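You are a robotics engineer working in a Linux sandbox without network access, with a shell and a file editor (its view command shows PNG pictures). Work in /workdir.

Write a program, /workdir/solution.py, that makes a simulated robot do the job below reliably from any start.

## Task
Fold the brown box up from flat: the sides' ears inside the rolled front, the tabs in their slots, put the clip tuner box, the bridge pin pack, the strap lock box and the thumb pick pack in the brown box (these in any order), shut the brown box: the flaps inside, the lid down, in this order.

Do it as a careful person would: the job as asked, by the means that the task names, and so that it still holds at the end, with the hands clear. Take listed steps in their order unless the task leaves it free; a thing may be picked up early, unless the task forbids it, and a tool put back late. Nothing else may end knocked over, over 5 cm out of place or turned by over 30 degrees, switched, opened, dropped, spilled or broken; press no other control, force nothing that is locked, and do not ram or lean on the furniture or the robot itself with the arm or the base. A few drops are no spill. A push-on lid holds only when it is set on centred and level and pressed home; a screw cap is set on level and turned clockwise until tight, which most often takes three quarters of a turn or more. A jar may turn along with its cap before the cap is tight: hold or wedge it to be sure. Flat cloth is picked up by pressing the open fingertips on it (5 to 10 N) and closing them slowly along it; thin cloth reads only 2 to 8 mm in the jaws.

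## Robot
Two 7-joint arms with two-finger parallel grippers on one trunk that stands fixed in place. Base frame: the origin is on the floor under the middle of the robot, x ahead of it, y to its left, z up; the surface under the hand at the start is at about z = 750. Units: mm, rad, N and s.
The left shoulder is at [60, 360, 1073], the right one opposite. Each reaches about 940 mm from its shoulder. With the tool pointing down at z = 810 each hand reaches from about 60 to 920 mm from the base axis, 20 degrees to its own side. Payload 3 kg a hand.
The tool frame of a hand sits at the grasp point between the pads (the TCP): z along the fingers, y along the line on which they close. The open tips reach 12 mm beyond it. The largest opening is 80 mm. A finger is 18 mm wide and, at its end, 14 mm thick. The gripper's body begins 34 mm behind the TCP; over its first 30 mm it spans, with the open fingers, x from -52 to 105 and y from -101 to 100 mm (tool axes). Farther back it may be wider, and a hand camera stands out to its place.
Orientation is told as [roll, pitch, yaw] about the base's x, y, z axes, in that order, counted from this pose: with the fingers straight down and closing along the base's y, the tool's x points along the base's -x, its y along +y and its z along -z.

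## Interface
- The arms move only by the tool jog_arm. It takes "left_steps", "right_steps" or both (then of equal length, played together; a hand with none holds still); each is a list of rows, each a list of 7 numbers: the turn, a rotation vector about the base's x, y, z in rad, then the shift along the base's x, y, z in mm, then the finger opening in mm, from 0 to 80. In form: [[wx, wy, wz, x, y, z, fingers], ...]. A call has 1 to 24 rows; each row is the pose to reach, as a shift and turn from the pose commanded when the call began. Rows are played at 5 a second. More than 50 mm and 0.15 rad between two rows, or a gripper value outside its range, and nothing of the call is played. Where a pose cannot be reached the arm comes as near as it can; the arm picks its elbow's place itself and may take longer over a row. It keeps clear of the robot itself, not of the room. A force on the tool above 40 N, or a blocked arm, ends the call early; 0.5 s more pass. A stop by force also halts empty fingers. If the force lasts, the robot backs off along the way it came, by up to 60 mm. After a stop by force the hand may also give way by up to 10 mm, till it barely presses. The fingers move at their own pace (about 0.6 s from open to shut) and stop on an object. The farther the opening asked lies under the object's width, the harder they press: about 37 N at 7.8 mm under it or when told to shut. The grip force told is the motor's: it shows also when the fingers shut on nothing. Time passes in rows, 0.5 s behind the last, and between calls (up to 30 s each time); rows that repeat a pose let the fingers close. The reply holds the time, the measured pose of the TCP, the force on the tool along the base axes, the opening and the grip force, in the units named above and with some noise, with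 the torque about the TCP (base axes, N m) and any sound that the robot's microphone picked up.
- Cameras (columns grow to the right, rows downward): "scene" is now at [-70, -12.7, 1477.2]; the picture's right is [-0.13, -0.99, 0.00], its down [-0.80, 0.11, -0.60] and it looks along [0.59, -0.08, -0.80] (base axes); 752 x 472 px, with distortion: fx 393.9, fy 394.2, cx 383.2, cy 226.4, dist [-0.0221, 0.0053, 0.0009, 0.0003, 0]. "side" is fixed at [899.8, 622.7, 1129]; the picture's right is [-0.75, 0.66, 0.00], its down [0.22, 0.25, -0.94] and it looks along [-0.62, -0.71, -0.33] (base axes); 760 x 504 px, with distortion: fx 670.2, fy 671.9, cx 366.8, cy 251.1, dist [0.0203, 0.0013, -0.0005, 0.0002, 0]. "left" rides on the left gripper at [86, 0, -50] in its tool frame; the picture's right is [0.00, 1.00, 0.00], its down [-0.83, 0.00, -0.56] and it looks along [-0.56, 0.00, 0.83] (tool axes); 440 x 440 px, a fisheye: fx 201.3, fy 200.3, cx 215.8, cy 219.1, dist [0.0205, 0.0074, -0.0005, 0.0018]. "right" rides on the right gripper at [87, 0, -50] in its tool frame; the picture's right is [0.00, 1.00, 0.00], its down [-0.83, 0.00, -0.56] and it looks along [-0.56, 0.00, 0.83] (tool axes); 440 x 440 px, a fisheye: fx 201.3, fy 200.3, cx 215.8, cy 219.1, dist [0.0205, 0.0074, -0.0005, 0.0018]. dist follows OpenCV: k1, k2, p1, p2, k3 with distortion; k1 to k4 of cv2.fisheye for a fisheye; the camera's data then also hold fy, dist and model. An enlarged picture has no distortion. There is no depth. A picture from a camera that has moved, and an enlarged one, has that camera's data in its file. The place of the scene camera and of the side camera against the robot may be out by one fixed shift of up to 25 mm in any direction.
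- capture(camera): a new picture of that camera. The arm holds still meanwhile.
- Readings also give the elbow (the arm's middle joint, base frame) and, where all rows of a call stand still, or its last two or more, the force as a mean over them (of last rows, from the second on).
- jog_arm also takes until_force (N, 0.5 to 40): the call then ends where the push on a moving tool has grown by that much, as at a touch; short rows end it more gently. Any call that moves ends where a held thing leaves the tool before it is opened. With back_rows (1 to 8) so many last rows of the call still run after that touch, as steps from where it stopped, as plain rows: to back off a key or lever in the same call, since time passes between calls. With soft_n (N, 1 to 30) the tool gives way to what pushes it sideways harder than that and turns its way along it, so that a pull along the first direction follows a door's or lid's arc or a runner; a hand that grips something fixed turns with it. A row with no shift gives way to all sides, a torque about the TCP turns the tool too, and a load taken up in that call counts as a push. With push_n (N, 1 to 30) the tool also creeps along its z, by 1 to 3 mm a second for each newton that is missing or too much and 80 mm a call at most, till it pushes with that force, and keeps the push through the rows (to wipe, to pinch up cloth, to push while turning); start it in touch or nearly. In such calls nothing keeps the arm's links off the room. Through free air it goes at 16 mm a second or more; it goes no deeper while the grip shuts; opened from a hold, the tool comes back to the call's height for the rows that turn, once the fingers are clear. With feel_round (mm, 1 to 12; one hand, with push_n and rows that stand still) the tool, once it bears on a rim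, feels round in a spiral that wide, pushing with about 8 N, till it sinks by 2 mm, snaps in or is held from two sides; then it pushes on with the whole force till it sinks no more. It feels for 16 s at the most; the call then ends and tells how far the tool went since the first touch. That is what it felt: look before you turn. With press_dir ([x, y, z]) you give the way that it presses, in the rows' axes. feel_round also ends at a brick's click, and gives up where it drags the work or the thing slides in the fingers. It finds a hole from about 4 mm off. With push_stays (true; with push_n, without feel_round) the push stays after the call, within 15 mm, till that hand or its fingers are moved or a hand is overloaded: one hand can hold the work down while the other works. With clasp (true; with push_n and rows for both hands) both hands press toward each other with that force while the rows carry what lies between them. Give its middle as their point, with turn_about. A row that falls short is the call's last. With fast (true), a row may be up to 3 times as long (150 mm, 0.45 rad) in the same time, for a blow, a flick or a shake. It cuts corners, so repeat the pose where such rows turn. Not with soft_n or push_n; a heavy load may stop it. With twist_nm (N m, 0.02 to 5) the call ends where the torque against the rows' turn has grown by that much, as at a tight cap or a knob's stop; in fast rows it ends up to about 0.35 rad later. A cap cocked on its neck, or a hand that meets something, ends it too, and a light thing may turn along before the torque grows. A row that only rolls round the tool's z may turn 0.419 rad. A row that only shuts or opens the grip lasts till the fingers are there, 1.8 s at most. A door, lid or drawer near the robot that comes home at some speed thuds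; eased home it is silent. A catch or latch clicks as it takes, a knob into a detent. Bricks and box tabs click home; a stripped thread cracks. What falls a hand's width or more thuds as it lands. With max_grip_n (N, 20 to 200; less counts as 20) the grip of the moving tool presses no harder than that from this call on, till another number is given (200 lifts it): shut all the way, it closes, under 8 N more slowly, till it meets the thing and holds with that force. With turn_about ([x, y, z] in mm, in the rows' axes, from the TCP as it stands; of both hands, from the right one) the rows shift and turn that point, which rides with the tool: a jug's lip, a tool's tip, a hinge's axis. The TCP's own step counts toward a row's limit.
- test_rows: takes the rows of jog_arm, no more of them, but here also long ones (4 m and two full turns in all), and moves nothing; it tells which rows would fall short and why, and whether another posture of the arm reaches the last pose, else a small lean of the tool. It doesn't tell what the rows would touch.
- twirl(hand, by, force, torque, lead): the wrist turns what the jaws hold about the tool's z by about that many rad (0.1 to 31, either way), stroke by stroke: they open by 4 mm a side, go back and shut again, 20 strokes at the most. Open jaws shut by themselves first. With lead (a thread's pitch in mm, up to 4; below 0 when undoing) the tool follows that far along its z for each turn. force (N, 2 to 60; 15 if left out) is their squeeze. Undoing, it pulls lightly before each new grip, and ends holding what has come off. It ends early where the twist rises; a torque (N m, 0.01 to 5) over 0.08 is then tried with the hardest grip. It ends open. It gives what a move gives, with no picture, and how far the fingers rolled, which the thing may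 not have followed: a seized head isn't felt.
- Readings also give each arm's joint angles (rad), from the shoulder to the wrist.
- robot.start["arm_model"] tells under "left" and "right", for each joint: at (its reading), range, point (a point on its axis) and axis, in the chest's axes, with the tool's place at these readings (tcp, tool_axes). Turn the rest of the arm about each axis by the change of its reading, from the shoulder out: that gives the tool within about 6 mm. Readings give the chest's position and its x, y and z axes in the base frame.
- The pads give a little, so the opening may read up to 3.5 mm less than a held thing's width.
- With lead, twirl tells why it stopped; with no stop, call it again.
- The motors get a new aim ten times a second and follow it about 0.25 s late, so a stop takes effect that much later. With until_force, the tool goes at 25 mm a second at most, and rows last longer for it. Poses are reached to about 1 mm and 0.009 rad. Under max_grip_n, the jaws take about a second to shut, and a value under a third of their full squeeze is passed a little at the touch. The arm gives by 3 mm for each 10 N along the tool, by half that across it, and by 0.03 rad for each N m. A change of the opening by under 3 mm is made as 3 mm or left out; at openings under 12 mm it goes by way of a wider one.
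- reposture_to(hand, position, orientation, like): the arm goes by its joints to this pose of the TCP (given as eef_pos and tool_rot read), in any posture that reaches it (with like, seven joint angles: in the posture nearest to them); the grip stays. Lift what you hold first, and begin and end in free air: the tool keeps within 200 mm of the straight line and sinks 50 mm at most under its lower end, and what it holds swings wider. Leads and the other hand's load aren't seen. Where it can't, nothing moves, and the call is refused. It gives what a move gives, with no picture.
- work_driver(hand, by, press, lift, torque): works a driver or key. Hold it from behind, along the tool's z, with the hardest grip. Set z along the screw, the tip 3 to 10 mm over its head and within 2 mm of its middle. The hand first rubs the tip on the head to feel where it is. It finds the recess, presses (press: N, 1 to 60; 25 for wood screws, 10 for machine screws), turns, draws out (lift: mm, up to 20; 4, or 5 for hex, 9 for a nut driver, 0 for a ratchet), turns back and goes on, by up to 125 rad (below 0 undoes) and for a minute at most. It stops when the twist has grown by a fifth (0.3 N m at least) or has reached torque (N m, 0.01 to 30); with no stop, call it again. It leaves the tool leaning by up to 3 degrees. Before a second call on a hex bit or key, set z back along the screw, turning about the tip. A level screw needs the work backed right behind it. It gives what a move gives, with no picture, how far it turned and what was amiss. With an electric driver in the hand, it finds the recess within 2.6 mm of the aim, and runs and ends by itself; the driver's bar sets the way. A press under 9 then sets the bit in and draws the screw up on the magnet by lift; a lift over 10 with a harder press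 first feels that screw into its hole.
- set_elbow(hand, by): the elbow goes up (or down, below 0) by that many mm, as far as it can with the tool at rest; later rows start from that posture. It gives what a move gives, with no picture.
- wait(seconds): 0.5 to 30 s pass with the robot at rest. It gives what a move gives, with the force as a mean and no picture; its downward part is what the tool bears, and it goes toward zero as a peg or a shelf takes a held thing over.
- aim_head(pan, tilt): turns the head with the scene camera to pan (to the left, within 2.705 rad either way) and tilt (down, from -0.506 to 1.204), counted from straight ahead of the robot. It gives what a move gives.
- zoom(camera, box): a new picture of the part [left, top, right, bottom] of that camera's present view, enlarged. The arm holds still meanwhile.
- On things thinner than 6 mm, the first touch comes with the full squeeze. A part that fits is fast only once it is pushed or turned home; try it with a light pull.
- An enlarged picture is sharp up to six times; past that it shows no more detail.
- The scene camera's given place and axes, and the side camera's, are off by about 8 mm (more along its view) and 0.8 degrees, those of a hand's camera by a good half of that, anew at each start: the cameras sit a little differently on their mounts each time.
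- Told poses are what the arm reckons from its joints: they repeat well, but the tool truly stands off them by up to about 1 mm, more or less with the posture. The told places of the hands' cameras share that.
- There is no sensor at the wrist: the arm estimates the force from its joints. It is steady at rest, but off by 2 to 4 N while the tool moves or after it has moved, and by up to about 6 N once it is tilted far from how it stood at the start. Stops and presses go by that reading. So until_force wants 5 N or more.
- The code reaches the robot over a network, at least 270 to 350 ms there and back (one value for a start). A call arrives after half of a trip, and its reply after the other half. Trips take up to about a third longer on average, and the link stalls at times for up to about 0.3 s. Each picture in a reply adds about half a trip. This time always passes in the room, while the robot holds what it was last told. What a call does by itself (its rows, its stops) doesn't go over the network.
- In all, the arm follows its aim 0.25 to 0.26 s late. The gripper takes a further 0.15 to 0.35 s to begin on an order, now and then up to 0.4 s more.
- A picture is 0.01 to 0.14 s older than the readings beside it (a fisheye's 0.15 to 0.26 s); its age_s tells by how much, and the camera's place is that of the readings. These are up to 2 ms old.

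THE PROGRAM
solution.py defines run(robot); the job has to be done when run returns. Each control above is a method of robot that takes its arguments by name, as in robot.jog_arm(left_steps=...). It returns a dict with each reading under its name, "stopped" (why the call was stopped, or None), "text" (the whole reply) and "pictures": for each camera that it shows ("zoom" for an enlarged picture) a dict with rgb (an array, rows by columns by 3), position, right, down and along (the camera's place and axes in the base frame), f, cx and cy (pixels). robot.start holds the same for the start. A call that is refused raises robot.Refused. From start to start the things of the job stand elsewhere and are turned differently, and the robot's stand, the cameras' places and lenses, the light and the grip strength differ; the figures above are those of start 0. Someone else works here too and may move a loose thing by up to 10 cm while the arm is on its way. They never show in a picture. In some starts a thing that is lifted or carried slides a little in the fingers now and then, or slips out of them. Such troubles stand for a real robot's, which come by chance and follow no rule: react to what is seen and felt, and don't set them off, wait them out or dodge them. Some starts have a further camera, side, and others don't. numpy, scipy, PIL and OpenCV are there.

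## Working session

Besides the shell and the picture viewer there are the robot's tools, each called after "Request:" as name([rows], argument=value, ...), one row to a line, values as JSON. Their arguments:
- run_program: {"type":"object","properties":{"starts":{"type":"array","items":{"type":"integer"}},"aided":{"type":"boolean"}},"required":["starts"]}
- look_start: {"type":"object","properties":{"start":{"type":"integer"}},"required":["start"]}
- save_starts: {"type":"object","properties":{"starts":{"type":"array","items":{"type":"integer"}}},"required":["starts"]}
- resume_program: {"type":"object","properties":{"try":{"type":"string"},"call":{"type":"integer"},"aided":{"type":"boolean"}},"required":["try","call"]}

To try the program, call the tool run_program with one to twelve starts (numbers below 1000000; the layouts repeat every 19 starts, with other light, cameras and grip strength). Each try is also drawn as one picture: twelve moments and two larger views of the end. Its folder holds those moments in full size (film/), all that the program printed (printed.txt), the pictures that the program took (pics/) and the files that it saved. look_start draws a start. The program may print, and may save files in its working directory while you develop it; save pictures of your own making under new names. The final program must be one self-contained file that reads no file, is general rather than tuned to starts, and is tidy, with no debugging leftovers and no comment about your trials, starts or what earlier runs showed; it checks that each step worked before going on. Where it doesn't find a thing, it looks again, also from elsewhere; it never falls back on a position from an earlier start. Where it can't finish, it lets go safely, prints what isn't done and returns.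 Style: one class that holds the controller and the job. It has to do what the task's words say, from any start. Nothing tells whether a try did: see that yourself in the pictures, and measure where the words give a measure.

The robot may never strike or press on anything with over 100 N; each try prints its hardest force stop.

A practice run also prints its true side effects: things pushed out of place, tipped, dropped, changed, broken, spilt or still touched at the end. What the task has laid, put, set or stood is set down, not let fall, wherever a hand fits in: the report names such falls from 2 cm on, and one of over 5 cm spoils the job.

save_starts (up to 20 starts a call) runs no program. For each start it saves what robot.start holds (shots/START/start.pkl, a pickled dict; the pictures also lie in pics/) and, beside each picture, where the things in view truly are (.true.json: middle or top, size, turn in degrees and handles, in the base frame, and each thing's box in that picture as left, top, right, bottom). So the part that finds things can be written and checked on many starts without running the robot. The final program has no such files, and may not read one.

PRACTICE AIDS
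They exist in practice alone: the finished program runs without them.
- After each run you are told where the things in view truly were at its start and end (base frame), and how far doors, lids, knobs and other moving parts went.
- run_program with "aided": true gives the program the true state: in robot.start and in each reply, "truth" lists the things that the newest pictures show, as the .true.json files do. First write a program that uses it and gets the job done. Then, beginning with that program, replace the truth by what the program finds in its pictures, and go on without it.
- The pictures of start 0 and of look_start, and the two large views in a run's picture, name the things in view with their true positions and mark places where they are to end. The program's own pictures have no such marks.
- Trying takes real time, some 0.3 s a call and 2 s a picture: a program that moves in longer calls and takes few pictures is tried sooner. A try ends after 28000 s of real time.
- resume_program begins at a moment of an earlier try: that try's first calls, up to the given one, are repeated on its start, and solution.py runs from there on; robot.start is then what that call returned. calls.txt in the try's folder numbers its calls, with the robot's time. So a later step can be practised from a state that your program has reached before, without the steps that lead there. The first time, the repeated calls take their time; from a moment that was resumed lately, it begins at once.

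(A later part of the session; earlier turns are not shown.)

View /tmp/v.png

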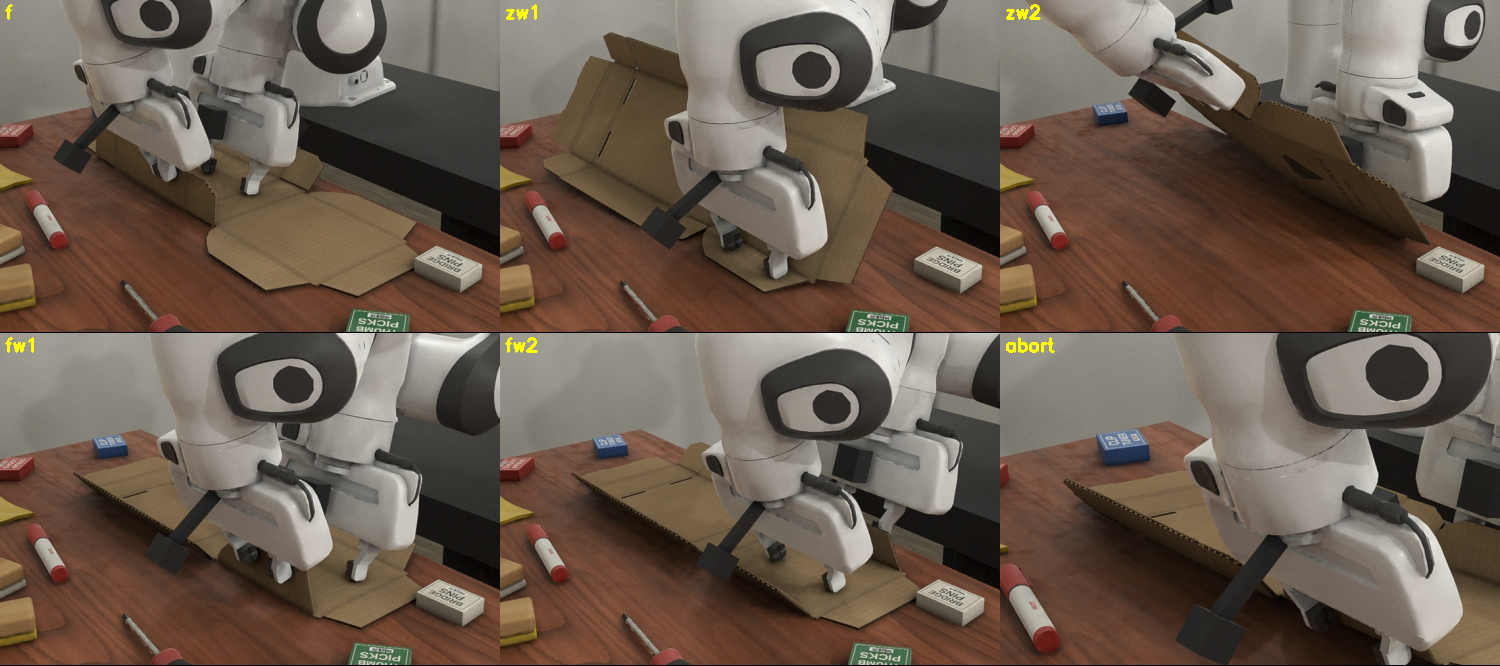

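```bash
cd /workdir/dev; ls -la; cat lib.py; cat steps.py; cat e10.py
```

```text
total 108
drwxr-xr-x 2 agent agent 4096 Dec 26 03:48 .
drwxr-xr-x 7 agent agent 4096 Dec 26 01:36 ..
-rw-r--r-- 1 agent agent 1212 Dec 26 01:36 cam.py
-rw-r--r-- 1 agent agent  538 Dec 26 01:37 e1.py
-rw-r--r-- 1 agent agent  639 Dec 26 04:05 e10.py
-rw-r--r-- 1 agent agent  554 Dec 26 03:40 e11.py
-rw-r--r-- 1 agent agent 1911 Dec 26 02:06 e2.py
-rw-r--r-- 1 agent agent  437 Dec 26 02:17 e3.py
-rw-r--r-- 1 agent agent  152 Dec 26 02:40 e4.py
-rw-r--r-- 1 agent agent  854 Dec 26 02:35 e5.py
-rw-r--r-- 1 agent agent 1311 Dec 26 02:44 e6.py
-rw-r--r-- 1 agent agent  284 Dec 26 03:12 e7.py
-rw-r--r-- 1 agent agent  839 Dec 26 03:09 e8.py
-rw-r--r-- 1 agent agent 1253 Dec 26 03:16 e9.py
-rw-r--r-- 1 agent agent 1704 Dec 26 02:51 edge.py
-rw-r--r-- 1 agent agent  900 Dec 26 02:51 edges.pkl
-rw-r--r-- 1 agent agent 1188 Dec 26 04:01 kin.py
-rw-r--r-- 1 agent agent 8998 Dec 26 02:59 lib.py
-rwxr-xr-x 1 agent agent   97 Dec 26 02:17 mk.sh
-rw-r--r-- 1 agent agent 1023 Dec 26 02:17 show.py
-rw-r--r-- 1 agent agent 6606 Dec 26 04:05 steps.py
-rw-r--r-- 1 agent agent 3551 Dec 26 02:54 steps_old.py
-rw-r--r-- 1 agent agent 3123 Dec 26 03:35 steps_v1.py
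import numpy as np, cv2, json, pickle, glob
from scipy.spatial.transform import Rotation as Rot
R0=np.diag([-1.,1.,-1.])
def rv(v): return Rot.from_rotvec(np.asarray(v,float)).as_matrix()
def rx(d): return rv([np.radians(d),0,0])
def ry(d): return rv([0,np.radians(d),0])
def rz(d): return rv([0,0,np.radians(d)])
def lg(R): return Rot.from_matrix(R).as_rotvec()
def A(*a): return np.array(a,float)
def project(c,P):
    d=np.asarray(P,float)-c['position']
    x,y,z=d@c['right'],d@c['down'],d@c['along']
    m=c.get('model')
    if m=='fisheye':
        r=np.hypot(x,y)+1e-9;t=np.arctan2(r,z);k=c['dist'];t2=t*t
        s=t*(1+t2*(k[0]+t2*(k[1]+t2*(k[2]+t2*k[3]))))/r
        u,v=x*s,y*s
    else:
        u,v=x/z,y/z
        if m=='radial':
            k1,k2,p1,p2,k3=c['dist'];r2=u*u+v*v;s=1+r2*(k1+r2*(k2+r2*k3))
            u,v=u*s+2*p1*u*v+p2*(r2+2*u*u),v*s+p1*(r2+2*v*v)+2*p2*u*v
    return np.stack([c['cx']+c['f']*u,c['cy']+c.get('fy',c['f'])*v],-1)
class Bot:
    strict=True
    def __init__(s,robot):
        s.r=robot;s.last=robot.start;s.f=open('log.txt','w');s.cmd={};s.w={};s.T={};s.n=0
        s.cams=dict(robot.start.get('pictures',{}))
        s.take(robot.start)
        if 'left_eef_pos' not in s.last: s.take(robot.wait(seconds=0.5))
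        for h in('left','right'): s.sync(h);s.w[h]=s.last[h+'_width']
        s.hist={}
        if s.last['time_s']>0.6:
            key=(s.last['time_s'],*s.last['left_eef_pos'],*s.last['right_eef_pos'])
            for f in sorted(glob.glob('/workdir/runs/*/cmd.pkl'))[::-1]:
                H=pickle.load(open(f,'rb'));k=[k for k in H if np.abs(np.subtract(k,key)).max()<.6]
                if k: s.cmd,s.w,s.O,s.B,T,s.cams=H[k[-1]];s.T={**T,**s.T};s.log('resumed',f[-22:],k[-1][0]);break
            else: s.log('NO STATE')
    def mark(s,tag):
        s.wait(0.5);l=s.last;s.log('MARK',tag,'t',l['time_s'])
        cams={c:{**v,'rgb':np.zeros(v['rgb'].shape[:2]+(0,))} for c,v in s.cams.items() if c in('side','scene')}
        s.hist[(l['time_s'],*l['left_eef_pos'],*l['right_eef_pos'])]=(dict(s.cmd),dict(s.w),s.O,s.B,dict(s.T),cams);pickle.dump(s.hist,open('cmd.pkl','wb'))
    def log(s,*a):
        print(*[np.round(x,1) if isinstance(x,(np.ndarray,float)) else x for x in a],file=s.f,flush=True)
    def take(s,r):
        if 'left_eef_pos' in r: s.last=r
        for t in r.get('truth') or []: s.T[t['name'].replace('brown box ','')]=t
        s.fresh=[t['name'].replace('brown box ','') for t in r.get('truth') or []]
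        return r
    def meas(s,h):
        return np.array(s.last[h+'_eef_pos']),Rot.from_euler('xyz',s.last[h+'_tool_rot']).as_matrix()@R0
    def F(s,h): return np.array(s.last.get(h+'_mean force',s.last[h+'_ft_force']))
    def sync(s,h): s.cmd[h]=s.meas(h)
    def frame(s,org=None,yaw=None):
        if org is None:
            b=s.T['brown box'];org=b['centre'][:2];yaw=b['yaw']
            if 'lid flap' in s.T and abs(s.T['lid flap']['pivot'][2]-751)<2 and 'inner wall' in s.T and abs(s.T['inner wall']['pivot'][2]-751)<2:
                d=np.array(s.T['lid flap']['pivot'])-s.T['inner wall']['pivot'];yaw=np.degrees(np.arctan2(-d[0],d[1]))
        s.O=A(org[0],org[1],750);s.B=rz(yaw)
    def W(s,p,R): return s.O+s.B@p,s.B@R
    def inbox(s,h):
        p,R=s.meas(h);return s.B.T@(p-s.O),s.B.T@R
    def state(s,tag=''):
        o=[]
        for n in s.fresh:
            t=s.T[n]
            if 'now' in t and 'hex' not in n:
                o.append(f"{''.join(w[0] if w in('left','right') else w[:2] for w in n.split())}={t['now']:.0f}")
                if 'ear' in n:
                    q=s.B.T@(np.array(t['pivot'])-s.O);pass
            
        b=s.T.get('brown box')
        if b: o.append(f"box{np.round(s.B.T@(np.array(b['centre'])-s.O))} y{b['yaw']} t{b['tilt']}")
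        s.log('  S',tag,' '.join(o))
    def hand(s,h,tag=''):
        p,R=s.inbox(h);s.log('  H',tag,h,p,'w',s.last[h+'_width'],'F',s.B.T@s.F(h),'q56',s.last[h+'_joint angles'][4:6])
    def dense(s,h,path,v,om):
        """path: list of (p,R,w) in the base frame -> one pose per row"""
        p0,Ra=s.cmd[h];out=[]
        for p,R,w in path:
            d=lg(R@Ra.T);n=max(1,int(np.ceil(max(np.linalg.norm(p-p0)/v,np.linalg.norm(d)/om))))
            for i in range(1,n+1): out.append((p0+(p-p0)*i/n,rv(d*i/n)@Ra,w))
            p0,Ra=p,R
        return out
    def go(s,left=None,right=None,v=40,om=0.14,box=True,**kw):
        P={}
        for h,path in(('left',left),('right',right)):
            if path is None: continue
            if isinstance(path,tuple): path=[path]
            path=[(*(s.W(np.asarray(q[0],float),q[1]) if box else (np.asarray(q[0],float),q[1])),q[2] if len(q)>2 else s.w[h]) for q in path]
            P[h]=s.dense(h,path,v,om)
        N=max(map(len,P.values()))
        for h in P: P[h]+=[P[h][-1]]*(N-len(P[h]))
        for k in range(0,N,24):
            a={}
            for h in P:
                p0,Ra=s.cmd[h];a[h+'_steps']=[[*map(float,lg(R@Ra.T)),*map(float,p-p0),float(w)] for p,R,w in P[h][k:k+24]]
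            r=s.take(s.r.jog_arm(**a,**kw));s.n+=1
            for h in P: q=P[h][k:k+24][-1];s.cmd[h]=q[:2];s.w[h]=q[2]
            extra=[l for l in r['text'].split('\n') if not l.startswith(('left_','right_','chest','head','time','left joints','right joints'))]
            extra=[l for l in extra if l!=r['stopped'] and not l.startswith('stops so far')]
            if extra or r['stopped']: s.log('  !',(r['stopped'] or '').split(';')[0][:110],extra or '')
            if r['stopped'] and 'passed its limit' in r['stopped']:
                for h in s.cmd: s.sync(h)
                if s.strict: raise SystemExit
            if r['stopped'] or 'push_n' in kw or 'soft_n' in kw or 'out of reach' in r['text']:
                for h in P: s.sync(h)
            if 'out of reach' in r['text'] and s.strict: raise SystemExit
            if r['stopped']: return r['stopped']
    def wait(s,t=0.5): s.take(s.r.wait(seconds=t))
    def cap(s,c):
        r=s.take(s.r.capture(camera=c));s.cams[c]=r['pictures'][c];return s.cams[c]
    def look(s,c,p=(0,0,20),half=170,box=True,name=None):
        if c not in s.cams or c in('left','right'): s.cap(c)
        cam=s.cams[c];P=s.O+s.B@np.asarray(p,float) if box else np.asarray(p,float)
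        u,v=project(cam,P);k=half*cam['f']/np.linalg.norm(P-cam['position']);H,W=cam['rgb'].shape[:2]
        r=s.take(s.r.zoom(camera=c,box=[int(max(0,u-k)),int(max(0,v-k*H/W)),int(min(W,u+k)),int(min(H,v+k*H/W))]))
        if name: cv2.imwrite(f'v_{name}.png',r['pictures']['zoom']['rgb'][:,:,::-1])
        return r['pictures']['zoom']
def tool(yaw=0,tilt=0,toward=0):
    """fingers down, turned by yaw about z; then the hand's body leaned by tilt toward the bearing 'toward'"""
    return rz(toward)@ry(tilt)@rz(-toward)@rz(yaw)@R0
def at(P,R,q,w):
    """pose that puts the tool's point q at P"""
    return (np.asarray(P,float)-R@np.asarray(q,float),R,w)
def pad(R,d,w):
    """tip edge of the pad of the finger that lies toward direction d"""
    return A(0,np.sign(R[:,1]@np.asarray(d,float))*w/2,11.5)
def boxframe(b):
    t=b.T['brown box'];b.frame(t['centre'][:2],np.degrees(np.arctan2(b.B[1,0],b.B[0,0])))

def finger_pts(w,depth,which=(1,-1)):
    """corners of the fingers up to that depth from the tips (tool frame)"""
    P=[]
    for s_ in which:
        for d in np.linspace(0,depth,4):
            t=15.3+max(0,d-8)*10.7/38
            for x in(-8.8,8.8):
                P+=[(x,s_*w/2,12-d),(x,s_*(w/2+t),12-d)]
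    return np.array(P)

def both(b,tag):
    b.state(tag);b.hand('left');b.hand('right')
def split(R,h):
    z=R[:,2];a=np.cross([0,0,-1],z);n=np.linalg.norm(a);t=a/n*np.arctan2(n,-z[2]) if n>1e-9 else a
    Y=rv(-t)@R@R0;y=np.degrees(np.arctan2(Y[1,0],Y[0,0]));lo=-115 if h=='right' else -245
    return (y-lo)%360+lo,t
def mv(b,left=None,right=None):
    P={}
    for h,path in(('left',left),('right',right)):
        if path is None: continue
        p0,Ra=b.cmd[h];out=[]
        for p,R,w in path:
            p,R=b.W(np.asarray(p,float),R);(y0,t0),(y1,t1)=split(Ra,h),split(R,h)
            n=int(np.ceil(max(1e-3,np.linalg.norm(p-p0)/80,(np.radians(abs(y1-y0))+np.linalg.norm(t1-t0))/.38)))
            out+=[(p0+(p-p0)*k,rv(t0+(t1-t0)*k)@rz(y0+(y1-y0)*k)@R0,w) for k in np.arange(1,n+1)/n]
            if len(path)>1: out.append(out[-1])
            p0,Ra=p,R
        P[h]=out
    b.go(**P,v=140,om=0.44,fast=True,box=False)
    for h in P: b.sync(h)

def run(robot):
    b=Bot(robot)
    try: main(b)
    except SystemExit: both(b,'ABORT');b.look('side',(0,0,40),220,name='abort')
def test(b,box=True,**P):
    a={};N=max(map(len,P.values()))
    for h,path in P.items():
        p0,Ra=b.cmd[h];rows=[]
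        for p,R,w in path+[path[-1]]*(N-len(path)):
            if box: p,R=b.W(np.asarray(p,float),R)
            rows.append([*map(float,lg(R@Ra.T)),*map(float,p-p0),float(w)])
        a[h+'_steps']=rows
    try: return b.r.test_rows(**a)['text']
    except b.r.Refused as e: return 'REFUSED '+str(e)
OTHER={'left':'right','right':'left'}
EX,EY,EZ=np.eye(3)
NEAR,FAR,FRONT,BACK=180,0,-90,90      # bearings in the box frame
def dirn(a): return A(np.cos(np.radians(a)),np.sin(np.radians(a)),0)
def facing(out,lean): return tool(out+180,lean,out)   # camera and lean toward 'out', fingers spread across it
def lift(b,h,dz,v=40):
    p,R=b.cmd[h];b.go(**{h:[(p+A(0,0,dz),R,b.w[h])]},box=False,v=v)
def tip(p,out,lean,w):
    """pose whose lowest tip edge is at height p[2], tip middle over p"""
    R=facing(out,lean);return at(A(*p)+EZ*7*np.sin(np.radians(lean)),R,(0,0,12),w)
def touch(hinge,out,a,d,lean,w,h=14,bite=3.5,floor=1.5,flip=False):
    """fingers against the outer face of a panel that stands at elevation a"""
    o=dirn(out);c,s=np.cos(np.radians(a)),np.sin(np.radians(a));cl,sl=np.cos(np.radians(lean)),np.sin(np.radians(lean))
    u,n,f,t=c*o+s*EZ,s*o-c*EZ,sl*o+cl*EZ,cl*o-sl*EZ
    if a<90-lean: C=A(*hinge)+d*u+1.4*n-h*f-bite*o/cl
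    else: C=A(*hinge)+(d-h)*u+(1.4-bite+max(0,-15*t@n))*n
    if floor is not None: C=C+f*max(0,floor-(C+16*t)[2])/cl
    return at(C,tool(out,lean,out),(8.8,0,12),w) if flip else at(C,facing(out,lean),(-8.8,0,12),w)
def up(q,dz,dxy=(0,0)): return (q[0]+A(*dxy,dz),q[1],q[2])
def pin(b,h,p,out,lean,w,n=24,z=2.8,also=None):
    P={h:[tip((*p,z+k),out,lean,w) for k in(12,4,1,-n*.15,-n*.3,-n*.3)]}
    if also: P.update(also)
    b.go(**P,v=25)
def pinpose(p,out,lean,w,z): return tip((*p,z),out,lean,w)
def arc(a0,a1,step=13): return np.linspace(a0,a1,int(np.ceil(abs(a1-a0)/step))+1)
def ang(b,n): return b.T[n]['now']
def seek(b,c='side',p=(0,60,30),half=330,name=None):
    b.look(c,p,half,name=name);t=b.T['brown box']
    a=b.T['front wall']['axis'] if 'front wall' in b.fresh else b.T['back wall']['axis'] if 'back wall' in b.fresh else None
    yaw=t['yaw'] if a is None else (np.degrees(np.arctan2(a[1],a[0]))+90)%180-90
    b.state(name or '');b.frame(t['centre'][:2],yaw)
HX,SD,WX,WD=68.6,49.4,64.5,40.5
def cs(a): return np.cos(np.radians(a)),np.sin(np.radians(a))
SIDE={'left':1,'right':-1}
def upright(b,h,R): return rz(split(b.B@R,h)[0])@R0
def homepose(h): return tip((40,390,180),BACK,0,80) if h=='left' else tip((40,-190,180),FRONT,0,80)
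def route(b,h,q):
    """home -> q"""
    p,R,w=q;H=homepose(h);U=b.B.T@upright(b,h,R);z=max(p[2],120)
    if h=='right': k=.6;return [(A(H[0][0]+(p[0]-H[0][0])*k,H[0][1]+(p[1]-H[0][1])*k,z+20),U,w),q]
    return [(A(p[0]+25*np.sign(p[0]),min(p[1]+170,H[0][1]),z+20),U,w),q]
def joints(b,t): b.log('  J',t,b.last['time_s'],*[' '.join(f'{x:.1f}' for x in b.last[h+'_joint angles'])+' |' for h in('left','right')])
def enter(b,**Q):
    P={h:route(b,h,q) for h,q in Q.items()}
    if len(P)>1: mv(b,left=P['left'][:1],right=P['right']);mv(b,left=P['left'][1:])
    else: mv(b,**P)
    joints(b,'enter')
def home(b,hands=('left','right')):
    P={}
    for h in hands:
        p,R=b.cmd[h];p,R=b.B.T@(p-b.O),b.B.T@R;p=A(p[0],p[1],max(p[2],100));P[h]=route(b,h,(p,R,b.w[h]))[::-1]+[homepose(h)]
    if len(P)>1: mv(b,left=P['left'][:2],right=P['right'][:1]);mv(b,left=P['left'][2:],right=P['right'][1:])
    else: mv(b,**P)
    joints(b,'home')
def near_side(b,rep):
    y=np.clip(-80-b.O[1],-60,60);H=(-HX,y,1.4)
    def N(a,bite=3.5): return touch(H,NEAR,a,SD,25,0,bite=bite,floor=None)
    P=(10,min(y+30,50))
    enter(b,left=pinpose(P,FAR,16,80,45),right=up(N(0,-10),60))
    pin(b,'left',P,FAR,16,80,also={'right':[up(N(0,-10),25),N(0,-10)]})
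    b.go(right=[N(0,-3),N(0,1)]+[N(a) for a in(4,*arc(13,88),88)],v=28);rep('n')
    b.go(right=[N(a,0) for a in(75,60,45)]+[N(38,-8)],v=40);lift(b,'left',70)
def inward(b,dx,rep):
    a=ang(b,'left side');H=(-HX,70,1.4)
    def N(bite): return touch(H,NEAR,a,SD,25,80,bite=bite)
    b.go(right=[N(-8)]*3,v=30);b.go(right=[N(0),up(N(0),0,(dx,0)),up(N(0),0,(dx-26,0))],v=12);home(b)
def tilt(b,s,ax,ypin,wpin,leanpin,rep,top=50,y=60,tag='z'):
    """s=+1: hook the near wall, tilt about x=+ax"""
    a=ang(b,'left side' if s>0 else 'right side');out,po=(NEAR,FAR) if s>0 else (FAR,NEAR);P=(s*(ax+13),ypin);L=HX+ax
    def Z(al,bite=2,give=10): c,n=cs(al);return touch((s*(ax-L*c),y,1.4+L*n),out,a+al+give,SD,25+.35*al,0,h=40,bite=bite,flip=s<0)
    enter(b,left=pinpose(P,po,leanpin,wpin,70),right=up(Z(0,-28,0),60))
    pin(b,'left',P,po,leanpin,wpin,also={'right':[up(Z(0,-26,0),10),Z(0,-10,0)]})
    b.go(right=[Z(0,0,6),Z(0,3,22),Z(3,3,18)]+[Z(k) for k in(*arc(8,top,8),top)],v=30);rep(tag)
    b.go(right=[Z(k,0,3) for k in arc(top-10,15,10)]+[Z(10,-15,0),Z(0,-26,0)],v=45)
    lift(b,'left',24,6);home(b)
def pairpose(hx,d,y,w,st,a,h,lean,bite):
    return {'right':touch((-hx,y-st,1.4),NEAR,a,d,lean,w,h=h,bite=bite),'left':touch((hx,y+st,1.4),FAR,a,d,lean,w,h=h,bite=bite)}
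def rows(L): return {h:[q[h] for q in L] for h in L[0]}
def fold(b,s,hx,d,y,w,a0,rep,first=False,top=95,tag='f'):
    """s=+1: the far panel"""
    hook,hold,out,po=('left','right',FAR,NEAR) if s>0 else ('right','left',NEAR,FAR);P=(-s*12,y)
    def N(a,bite=3.5): return touch((s*hx,y,1.4),out,a,d,14 if s>0 else 18,w,h=12,bite=bite)
    Q={hook:up(N(a0,-14),55),hold:pinpose(P,po,16,80,62)}
    if first: enter(b,**Q)
    else: mv(b,**{h:[q] for h,q in Q.items()})
    pin(b,hold,P,po,16,80,also={hook:[up(N(a0,-14),10),N(a0,-12)]})
    b.go(**{hook:[N(a0,-3),N(a0,1)]+[N(a) for a in(*arc(a0+6,top),top)]},v=28);rep(tag)
    b.go(**{hook:[N(a,0) for a in(80,62,47)]+[N(42,-12)]},v=40)
    b.go(**{hook:[up(N(42,-14),40)],hold:[pinpose(P,po,16,80,62)]})
def squeeze2(b,hx,d,y,w,st,names,rep,end=166,r=28,hold=3,tag='s2',first=False):
    a0=min(ang(b,n) for n in names)
    def Q(a,bite):
        h=min(d-r,d*cs(min(a,90))[1]-r+np.interp(a,(40,90),(6,0)))
        return pairpose(hx,d,y,w,st,a,h,np.interp(a,(60,90,135),(10,13,20)),bite)
    q=Q(a0,-14)
    if first: enter(b,**{h:up(q[h],45) for h in q})
    else: mv(b,**{h:[up(q[h],40)] for h in q})
    b.go(**rows([q,Q(a0,-2)]+[Q(a,4.5) for a in arc(a0+8,end,10)]+[Q(end,4.5)]*hold),v=28);rep(tag)
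    b.go(**rows([Q(a,0) for a in arc(end-15,75,15)]+[Q(70,-8)]),v=40)
    home(b)
def slide(b,org,yaw):
    pts={'right':(65.5+15.3,-149.5-8.8,FRONT),'left':(56+15.3,334,BACK)}
    def q(h,d,z): x,y,o=pts[h];return tip((x+d,y-d*(h=='right'),z),o,0,0)
    mv(b,**{h:[q(h,8,60)] for h in pts});b.go(**{h:[q(h,8,15),q(h,8,4),q(h,8,-.8),q(h,8,-.8)] for h in pts},v=25)
    z={h:b.inbox(h)[0][2]-12+.9 for h in pts};b.log(z)
    b.go(**{h:[q(h,8,z[h]+1),q(h,8,z[h]),q(h,0,z[h])] for h in pts},v=5)
    b.frame(org,yaw);b.go(**{h:[q(h,0,z[h])] for h in pts},v=10,om=.05)
    b.go(**{h:[q(h,6,z[h]+3),q(h,6,60)] for h in pts},v=30)
def main(b):
    def rep(t): b.look('side',(0,120,50),300,name=t);both(b,t)
    seek(b)
    fold(b,1,HX,SD,55,0,17,rep,True);home(b);seek(b);b.mark('f')
    tilt(b,1,WX,240,60,5,rep,top=60,y=72,tag='zw1');seek(b,p=(0,160,30));b.mark('zw1')
    tilt(b,-1,WX,240,60,5,rep,top=58,y=72,tag='zw2');seek(b,p=(0,160,30));b.mark('zw2')
    fold(b,1,WX,WD,240,40,20,rep,True,tag='fw1');fold(b,-1,WX,WD,240,40,20,rep,tag='fw2');b.mark('fw')
    b.T['w']={'now':45};squeeze2(b,WX,WD,240,60,5,('w',),rep,r=25,tag='sw');seek(b,p=(0,160,30),name='wfree');b.mark('sw')
    squeeze2(b,HX,SD,45,50,5,('w',),rep,first=True);seek(b,name='free');b.mark('ss')
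```

```bash
cd /workdir/dev; cat show.py; ls /workdir/runs | tail -5; python3 show.py | tail -60
```

```text
import sys,glob,os,cv2,numpy as np
d=sorted(glob.glob('/workdir/runs/*'))[-1] if len(sys.argv)<2 or sys.argv[1]=='-' else glob.glob(f'/workdir/runs/{sys.argv[1]}*')[0]
print(d);print(open(d+'/log.txt').read() if os.path.exists(d+'/log.txt') else '');C=open(d+'/calls.txt').read().strip().split('\n');print(C[-1]);print([l for l in C if 'wait' in l][-14:])
fs=sorted(glob.glob(d+'/v_*.png'),key=os.path.getmtime)
if len(sys.argv)>2: fs=[d+f'/v_{n}.png' for n in sys.argv[2].split(',')]
if fs:
    n=len(fs);c=1 if n==1 else 2 if n<=4 else 3 if n<=9 else 4;w=min(760,1500//c);h=w*2//3;ims=[]
    for f in fs:
        im=cv2.imread(f);k=min(w/im.shape[1],h/im.shape[0]);im=cv2.resize(im,None,fx=k,fy=k,interpolation=cv2.INTER_AREA);o=np.zeros((h,w,3),np.uint8);o[:im.shape[0],:im.shape[1]]=im[:h,:w]
        cv2.putText(o,os.path.basename(f)[2:-4],(5,18),0,.6,(0,255,255),2);ims.append(o)
    while len(ims)%c: ims.append(ims[0]*0)
    cv2.imwrite('/tmp/v.png',np.vstack([np.hstack(ims[i:i+c]) for i in range(0,len(ims),c)]))
040_start0
041_start0
042_start0
043_start0
044_start0
/workdir/runs/044_start0
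resumed uns/041_start0/cmd.pkl 54.5
  S  inwa=0 lifl=0 wato=0 frwa=1 lfrea=-0 rfrea=0 li=-1 lliwi=0 rliwi=2 lsi=44 box[0. 0. 1.] y0.0 t0
  J enter 59.5 0.2 1.0 0.7 1.3 -0.5 1.2 -2.2 | -1.5 -0.4 2.4 2.7 0.9 0.0 0.1 |
  S f rsi=98 rbaea=0 bawa=0 lsi=44 lbaea=1 frwa=1 li=-0 rfrea=0 rliwi=1 box[0. 0. 1.] y0.0 t0
  H  left [76.4 55.5 49.2] w 0.0 F [ 5.1 -3.1  1.6] q56 [-0.48, 0.976]
  H  right [-14.9  54.9  16.8] w 79.7 F [ 3.2  1.7 29.6] q56 [1.571, -0.065]
  J home 72.7 -0.4 -0.2 0.8 2.6 0.2 0.7 -1.4 | -0.8 -0.3 0.8 2.6 0.3 0.7 -1.8 |
  S  rfrea=0 inwa=0 wato=0 lifl=0 frwa=1 lfrea=-0 rliwi=1 li=-0 rsi=50 box[-1. -1.  1.] y0.0 t0
MARK f t 74.5
  J enter 78.8 -0.1 0.5 0.6 2.2 -0.4 0.6 -2.3 | -0.6 -0.7 2.0 2.8 1.6 0.2 -0.1 |
  S zw1 rliwi=52 lbaea=1 li=5 lsi=52 bawa=1 lifl=0 rbaea=4 lliwi=0 rsi=54 box[49. -1. 66.] y2.0 t56
  H  left [ 82.4 238.9  16.9] w 59.5 F [ 0.5  1.  18.4] q56 [-0.529, 0.546]
  H  right [-13.2  72.5 128. ] w 0.0 F [-4.7  0.7  1.5] q56 [2.061, 0.264]
  J home 93.6 -0.4 -0.2 0.8 2.6 0.2 0.7 -1.4 | -0.9 -0.3 0.9 2.6 0.3 0.7 -1.8 |
  S  inwa=0 rfrea=0 wato=0 lifl=0 frwa=1 lfrea=-0 rliwi=18 li=-2 rsi=50 box[ 4. -2.  1.] y2.0 t0
MARK zw1 t 95.5
  J enter 100.1 -1.1 -0.4 2.1 2.7 0.7 0.3 0.3 | -2.0 -0.8 2.3 1.7 0.7 1.3 -0.0 |
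  S zw2 lliwi=51 rbaea=1 li=7 rsi=55 bawa=1 lifl=0 lbaea=6 rliwi=18 lsi=51 rfrea=0 box[-49.   0.  69.] y1.0 t55
  H  left [-80.  239.4  16.6] w 59.8 F [-5.5  0.6 25.9] q56 [1.114, 0.255]
  H  right [ 17.1  71.7 125.8] w 0.0 F [ 6.  -2.   1.7] q56 [0.63, 1.625]
  J home 115.3 -0.4 -0.2 0.8 2.6 0.2 0.7 -1.4 | -1.0 -0.3 1.0 2.6 0.4 0.7 -1.9 |
  S  rfrea=0 inwa=0 wato=0 lifl=0 frwa=0 lfrea=-0 rliwi=18 li=-1 rsi=50 box[0. 0. 1.] y2.0 t0
MARK zw2 t 117.1
  J enter 121.4 -0.2 0.7 0.7 1.9 -0.4 0.9 -2.4 | -1.1 -0.9 2.1 2.2 1.1 0.5 0.2 |
  S fw1 rliwi=98 li=0 lliwi=18 lifl=0 bawa=1 rbaea=1 lbaea=1 box[0. 0. 3.] y2.0 t1
  H  left [ 73.9 240.6  40.7] w 39.7 F [ 5.3 -2.3  1.5] q56 [-0.578, 0.803]
  H  right [-14.9 240.3  17. ] w 79.7 F [-4.8 -2.9 22.3] q56 [1.204, 0.45]
  S fw2 lliwi=94 li=0 rliwi=50 lifl=0 bawa=1 lbaea=1 rbaea=1 lsi=44 rsi=50 box[ 3. -1.  3.] y2.0 t1
  H  left [ 18.5 239.2  16.7] w 79.7 F [ 0.3 -0.1 21. ] q56 [-0.585, 0.71]
  H  right [-73.  240.2  38.4] w 39.7 F [-7.5  0.4 -0.4] q56 [1.189, 0.421]
MARK fw t 141.3
  ! stopped in row 13 (left hand): the force on the tool passed its limit at 45 N (the readings are from after the 
  S ABORT lliwi=80 rliwi=72 li=-2 lbaea=1 lifl=0 rbaea=1 bawa=4 box[ 5.  5. 10.] y2.0 t5
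  H  left [ 78.5 248.3  35.5] w 59.8 F [ 4.2 -1.7  0.3] q56 [-0.531, 0.841]
  H  right [-76.  237.9  25.3] w 59.8 F [-3.1  0.2  1.5] q56 [1.246, 0.419]

82 146.8 s zoom
['7 11.4 s wait', '19 30.8 s wait', '31 54.5 s wait', '43 74.5 s wait', '54 95.5 s wait', '65 117.1 s wait', '79 141.3 s wait']
```

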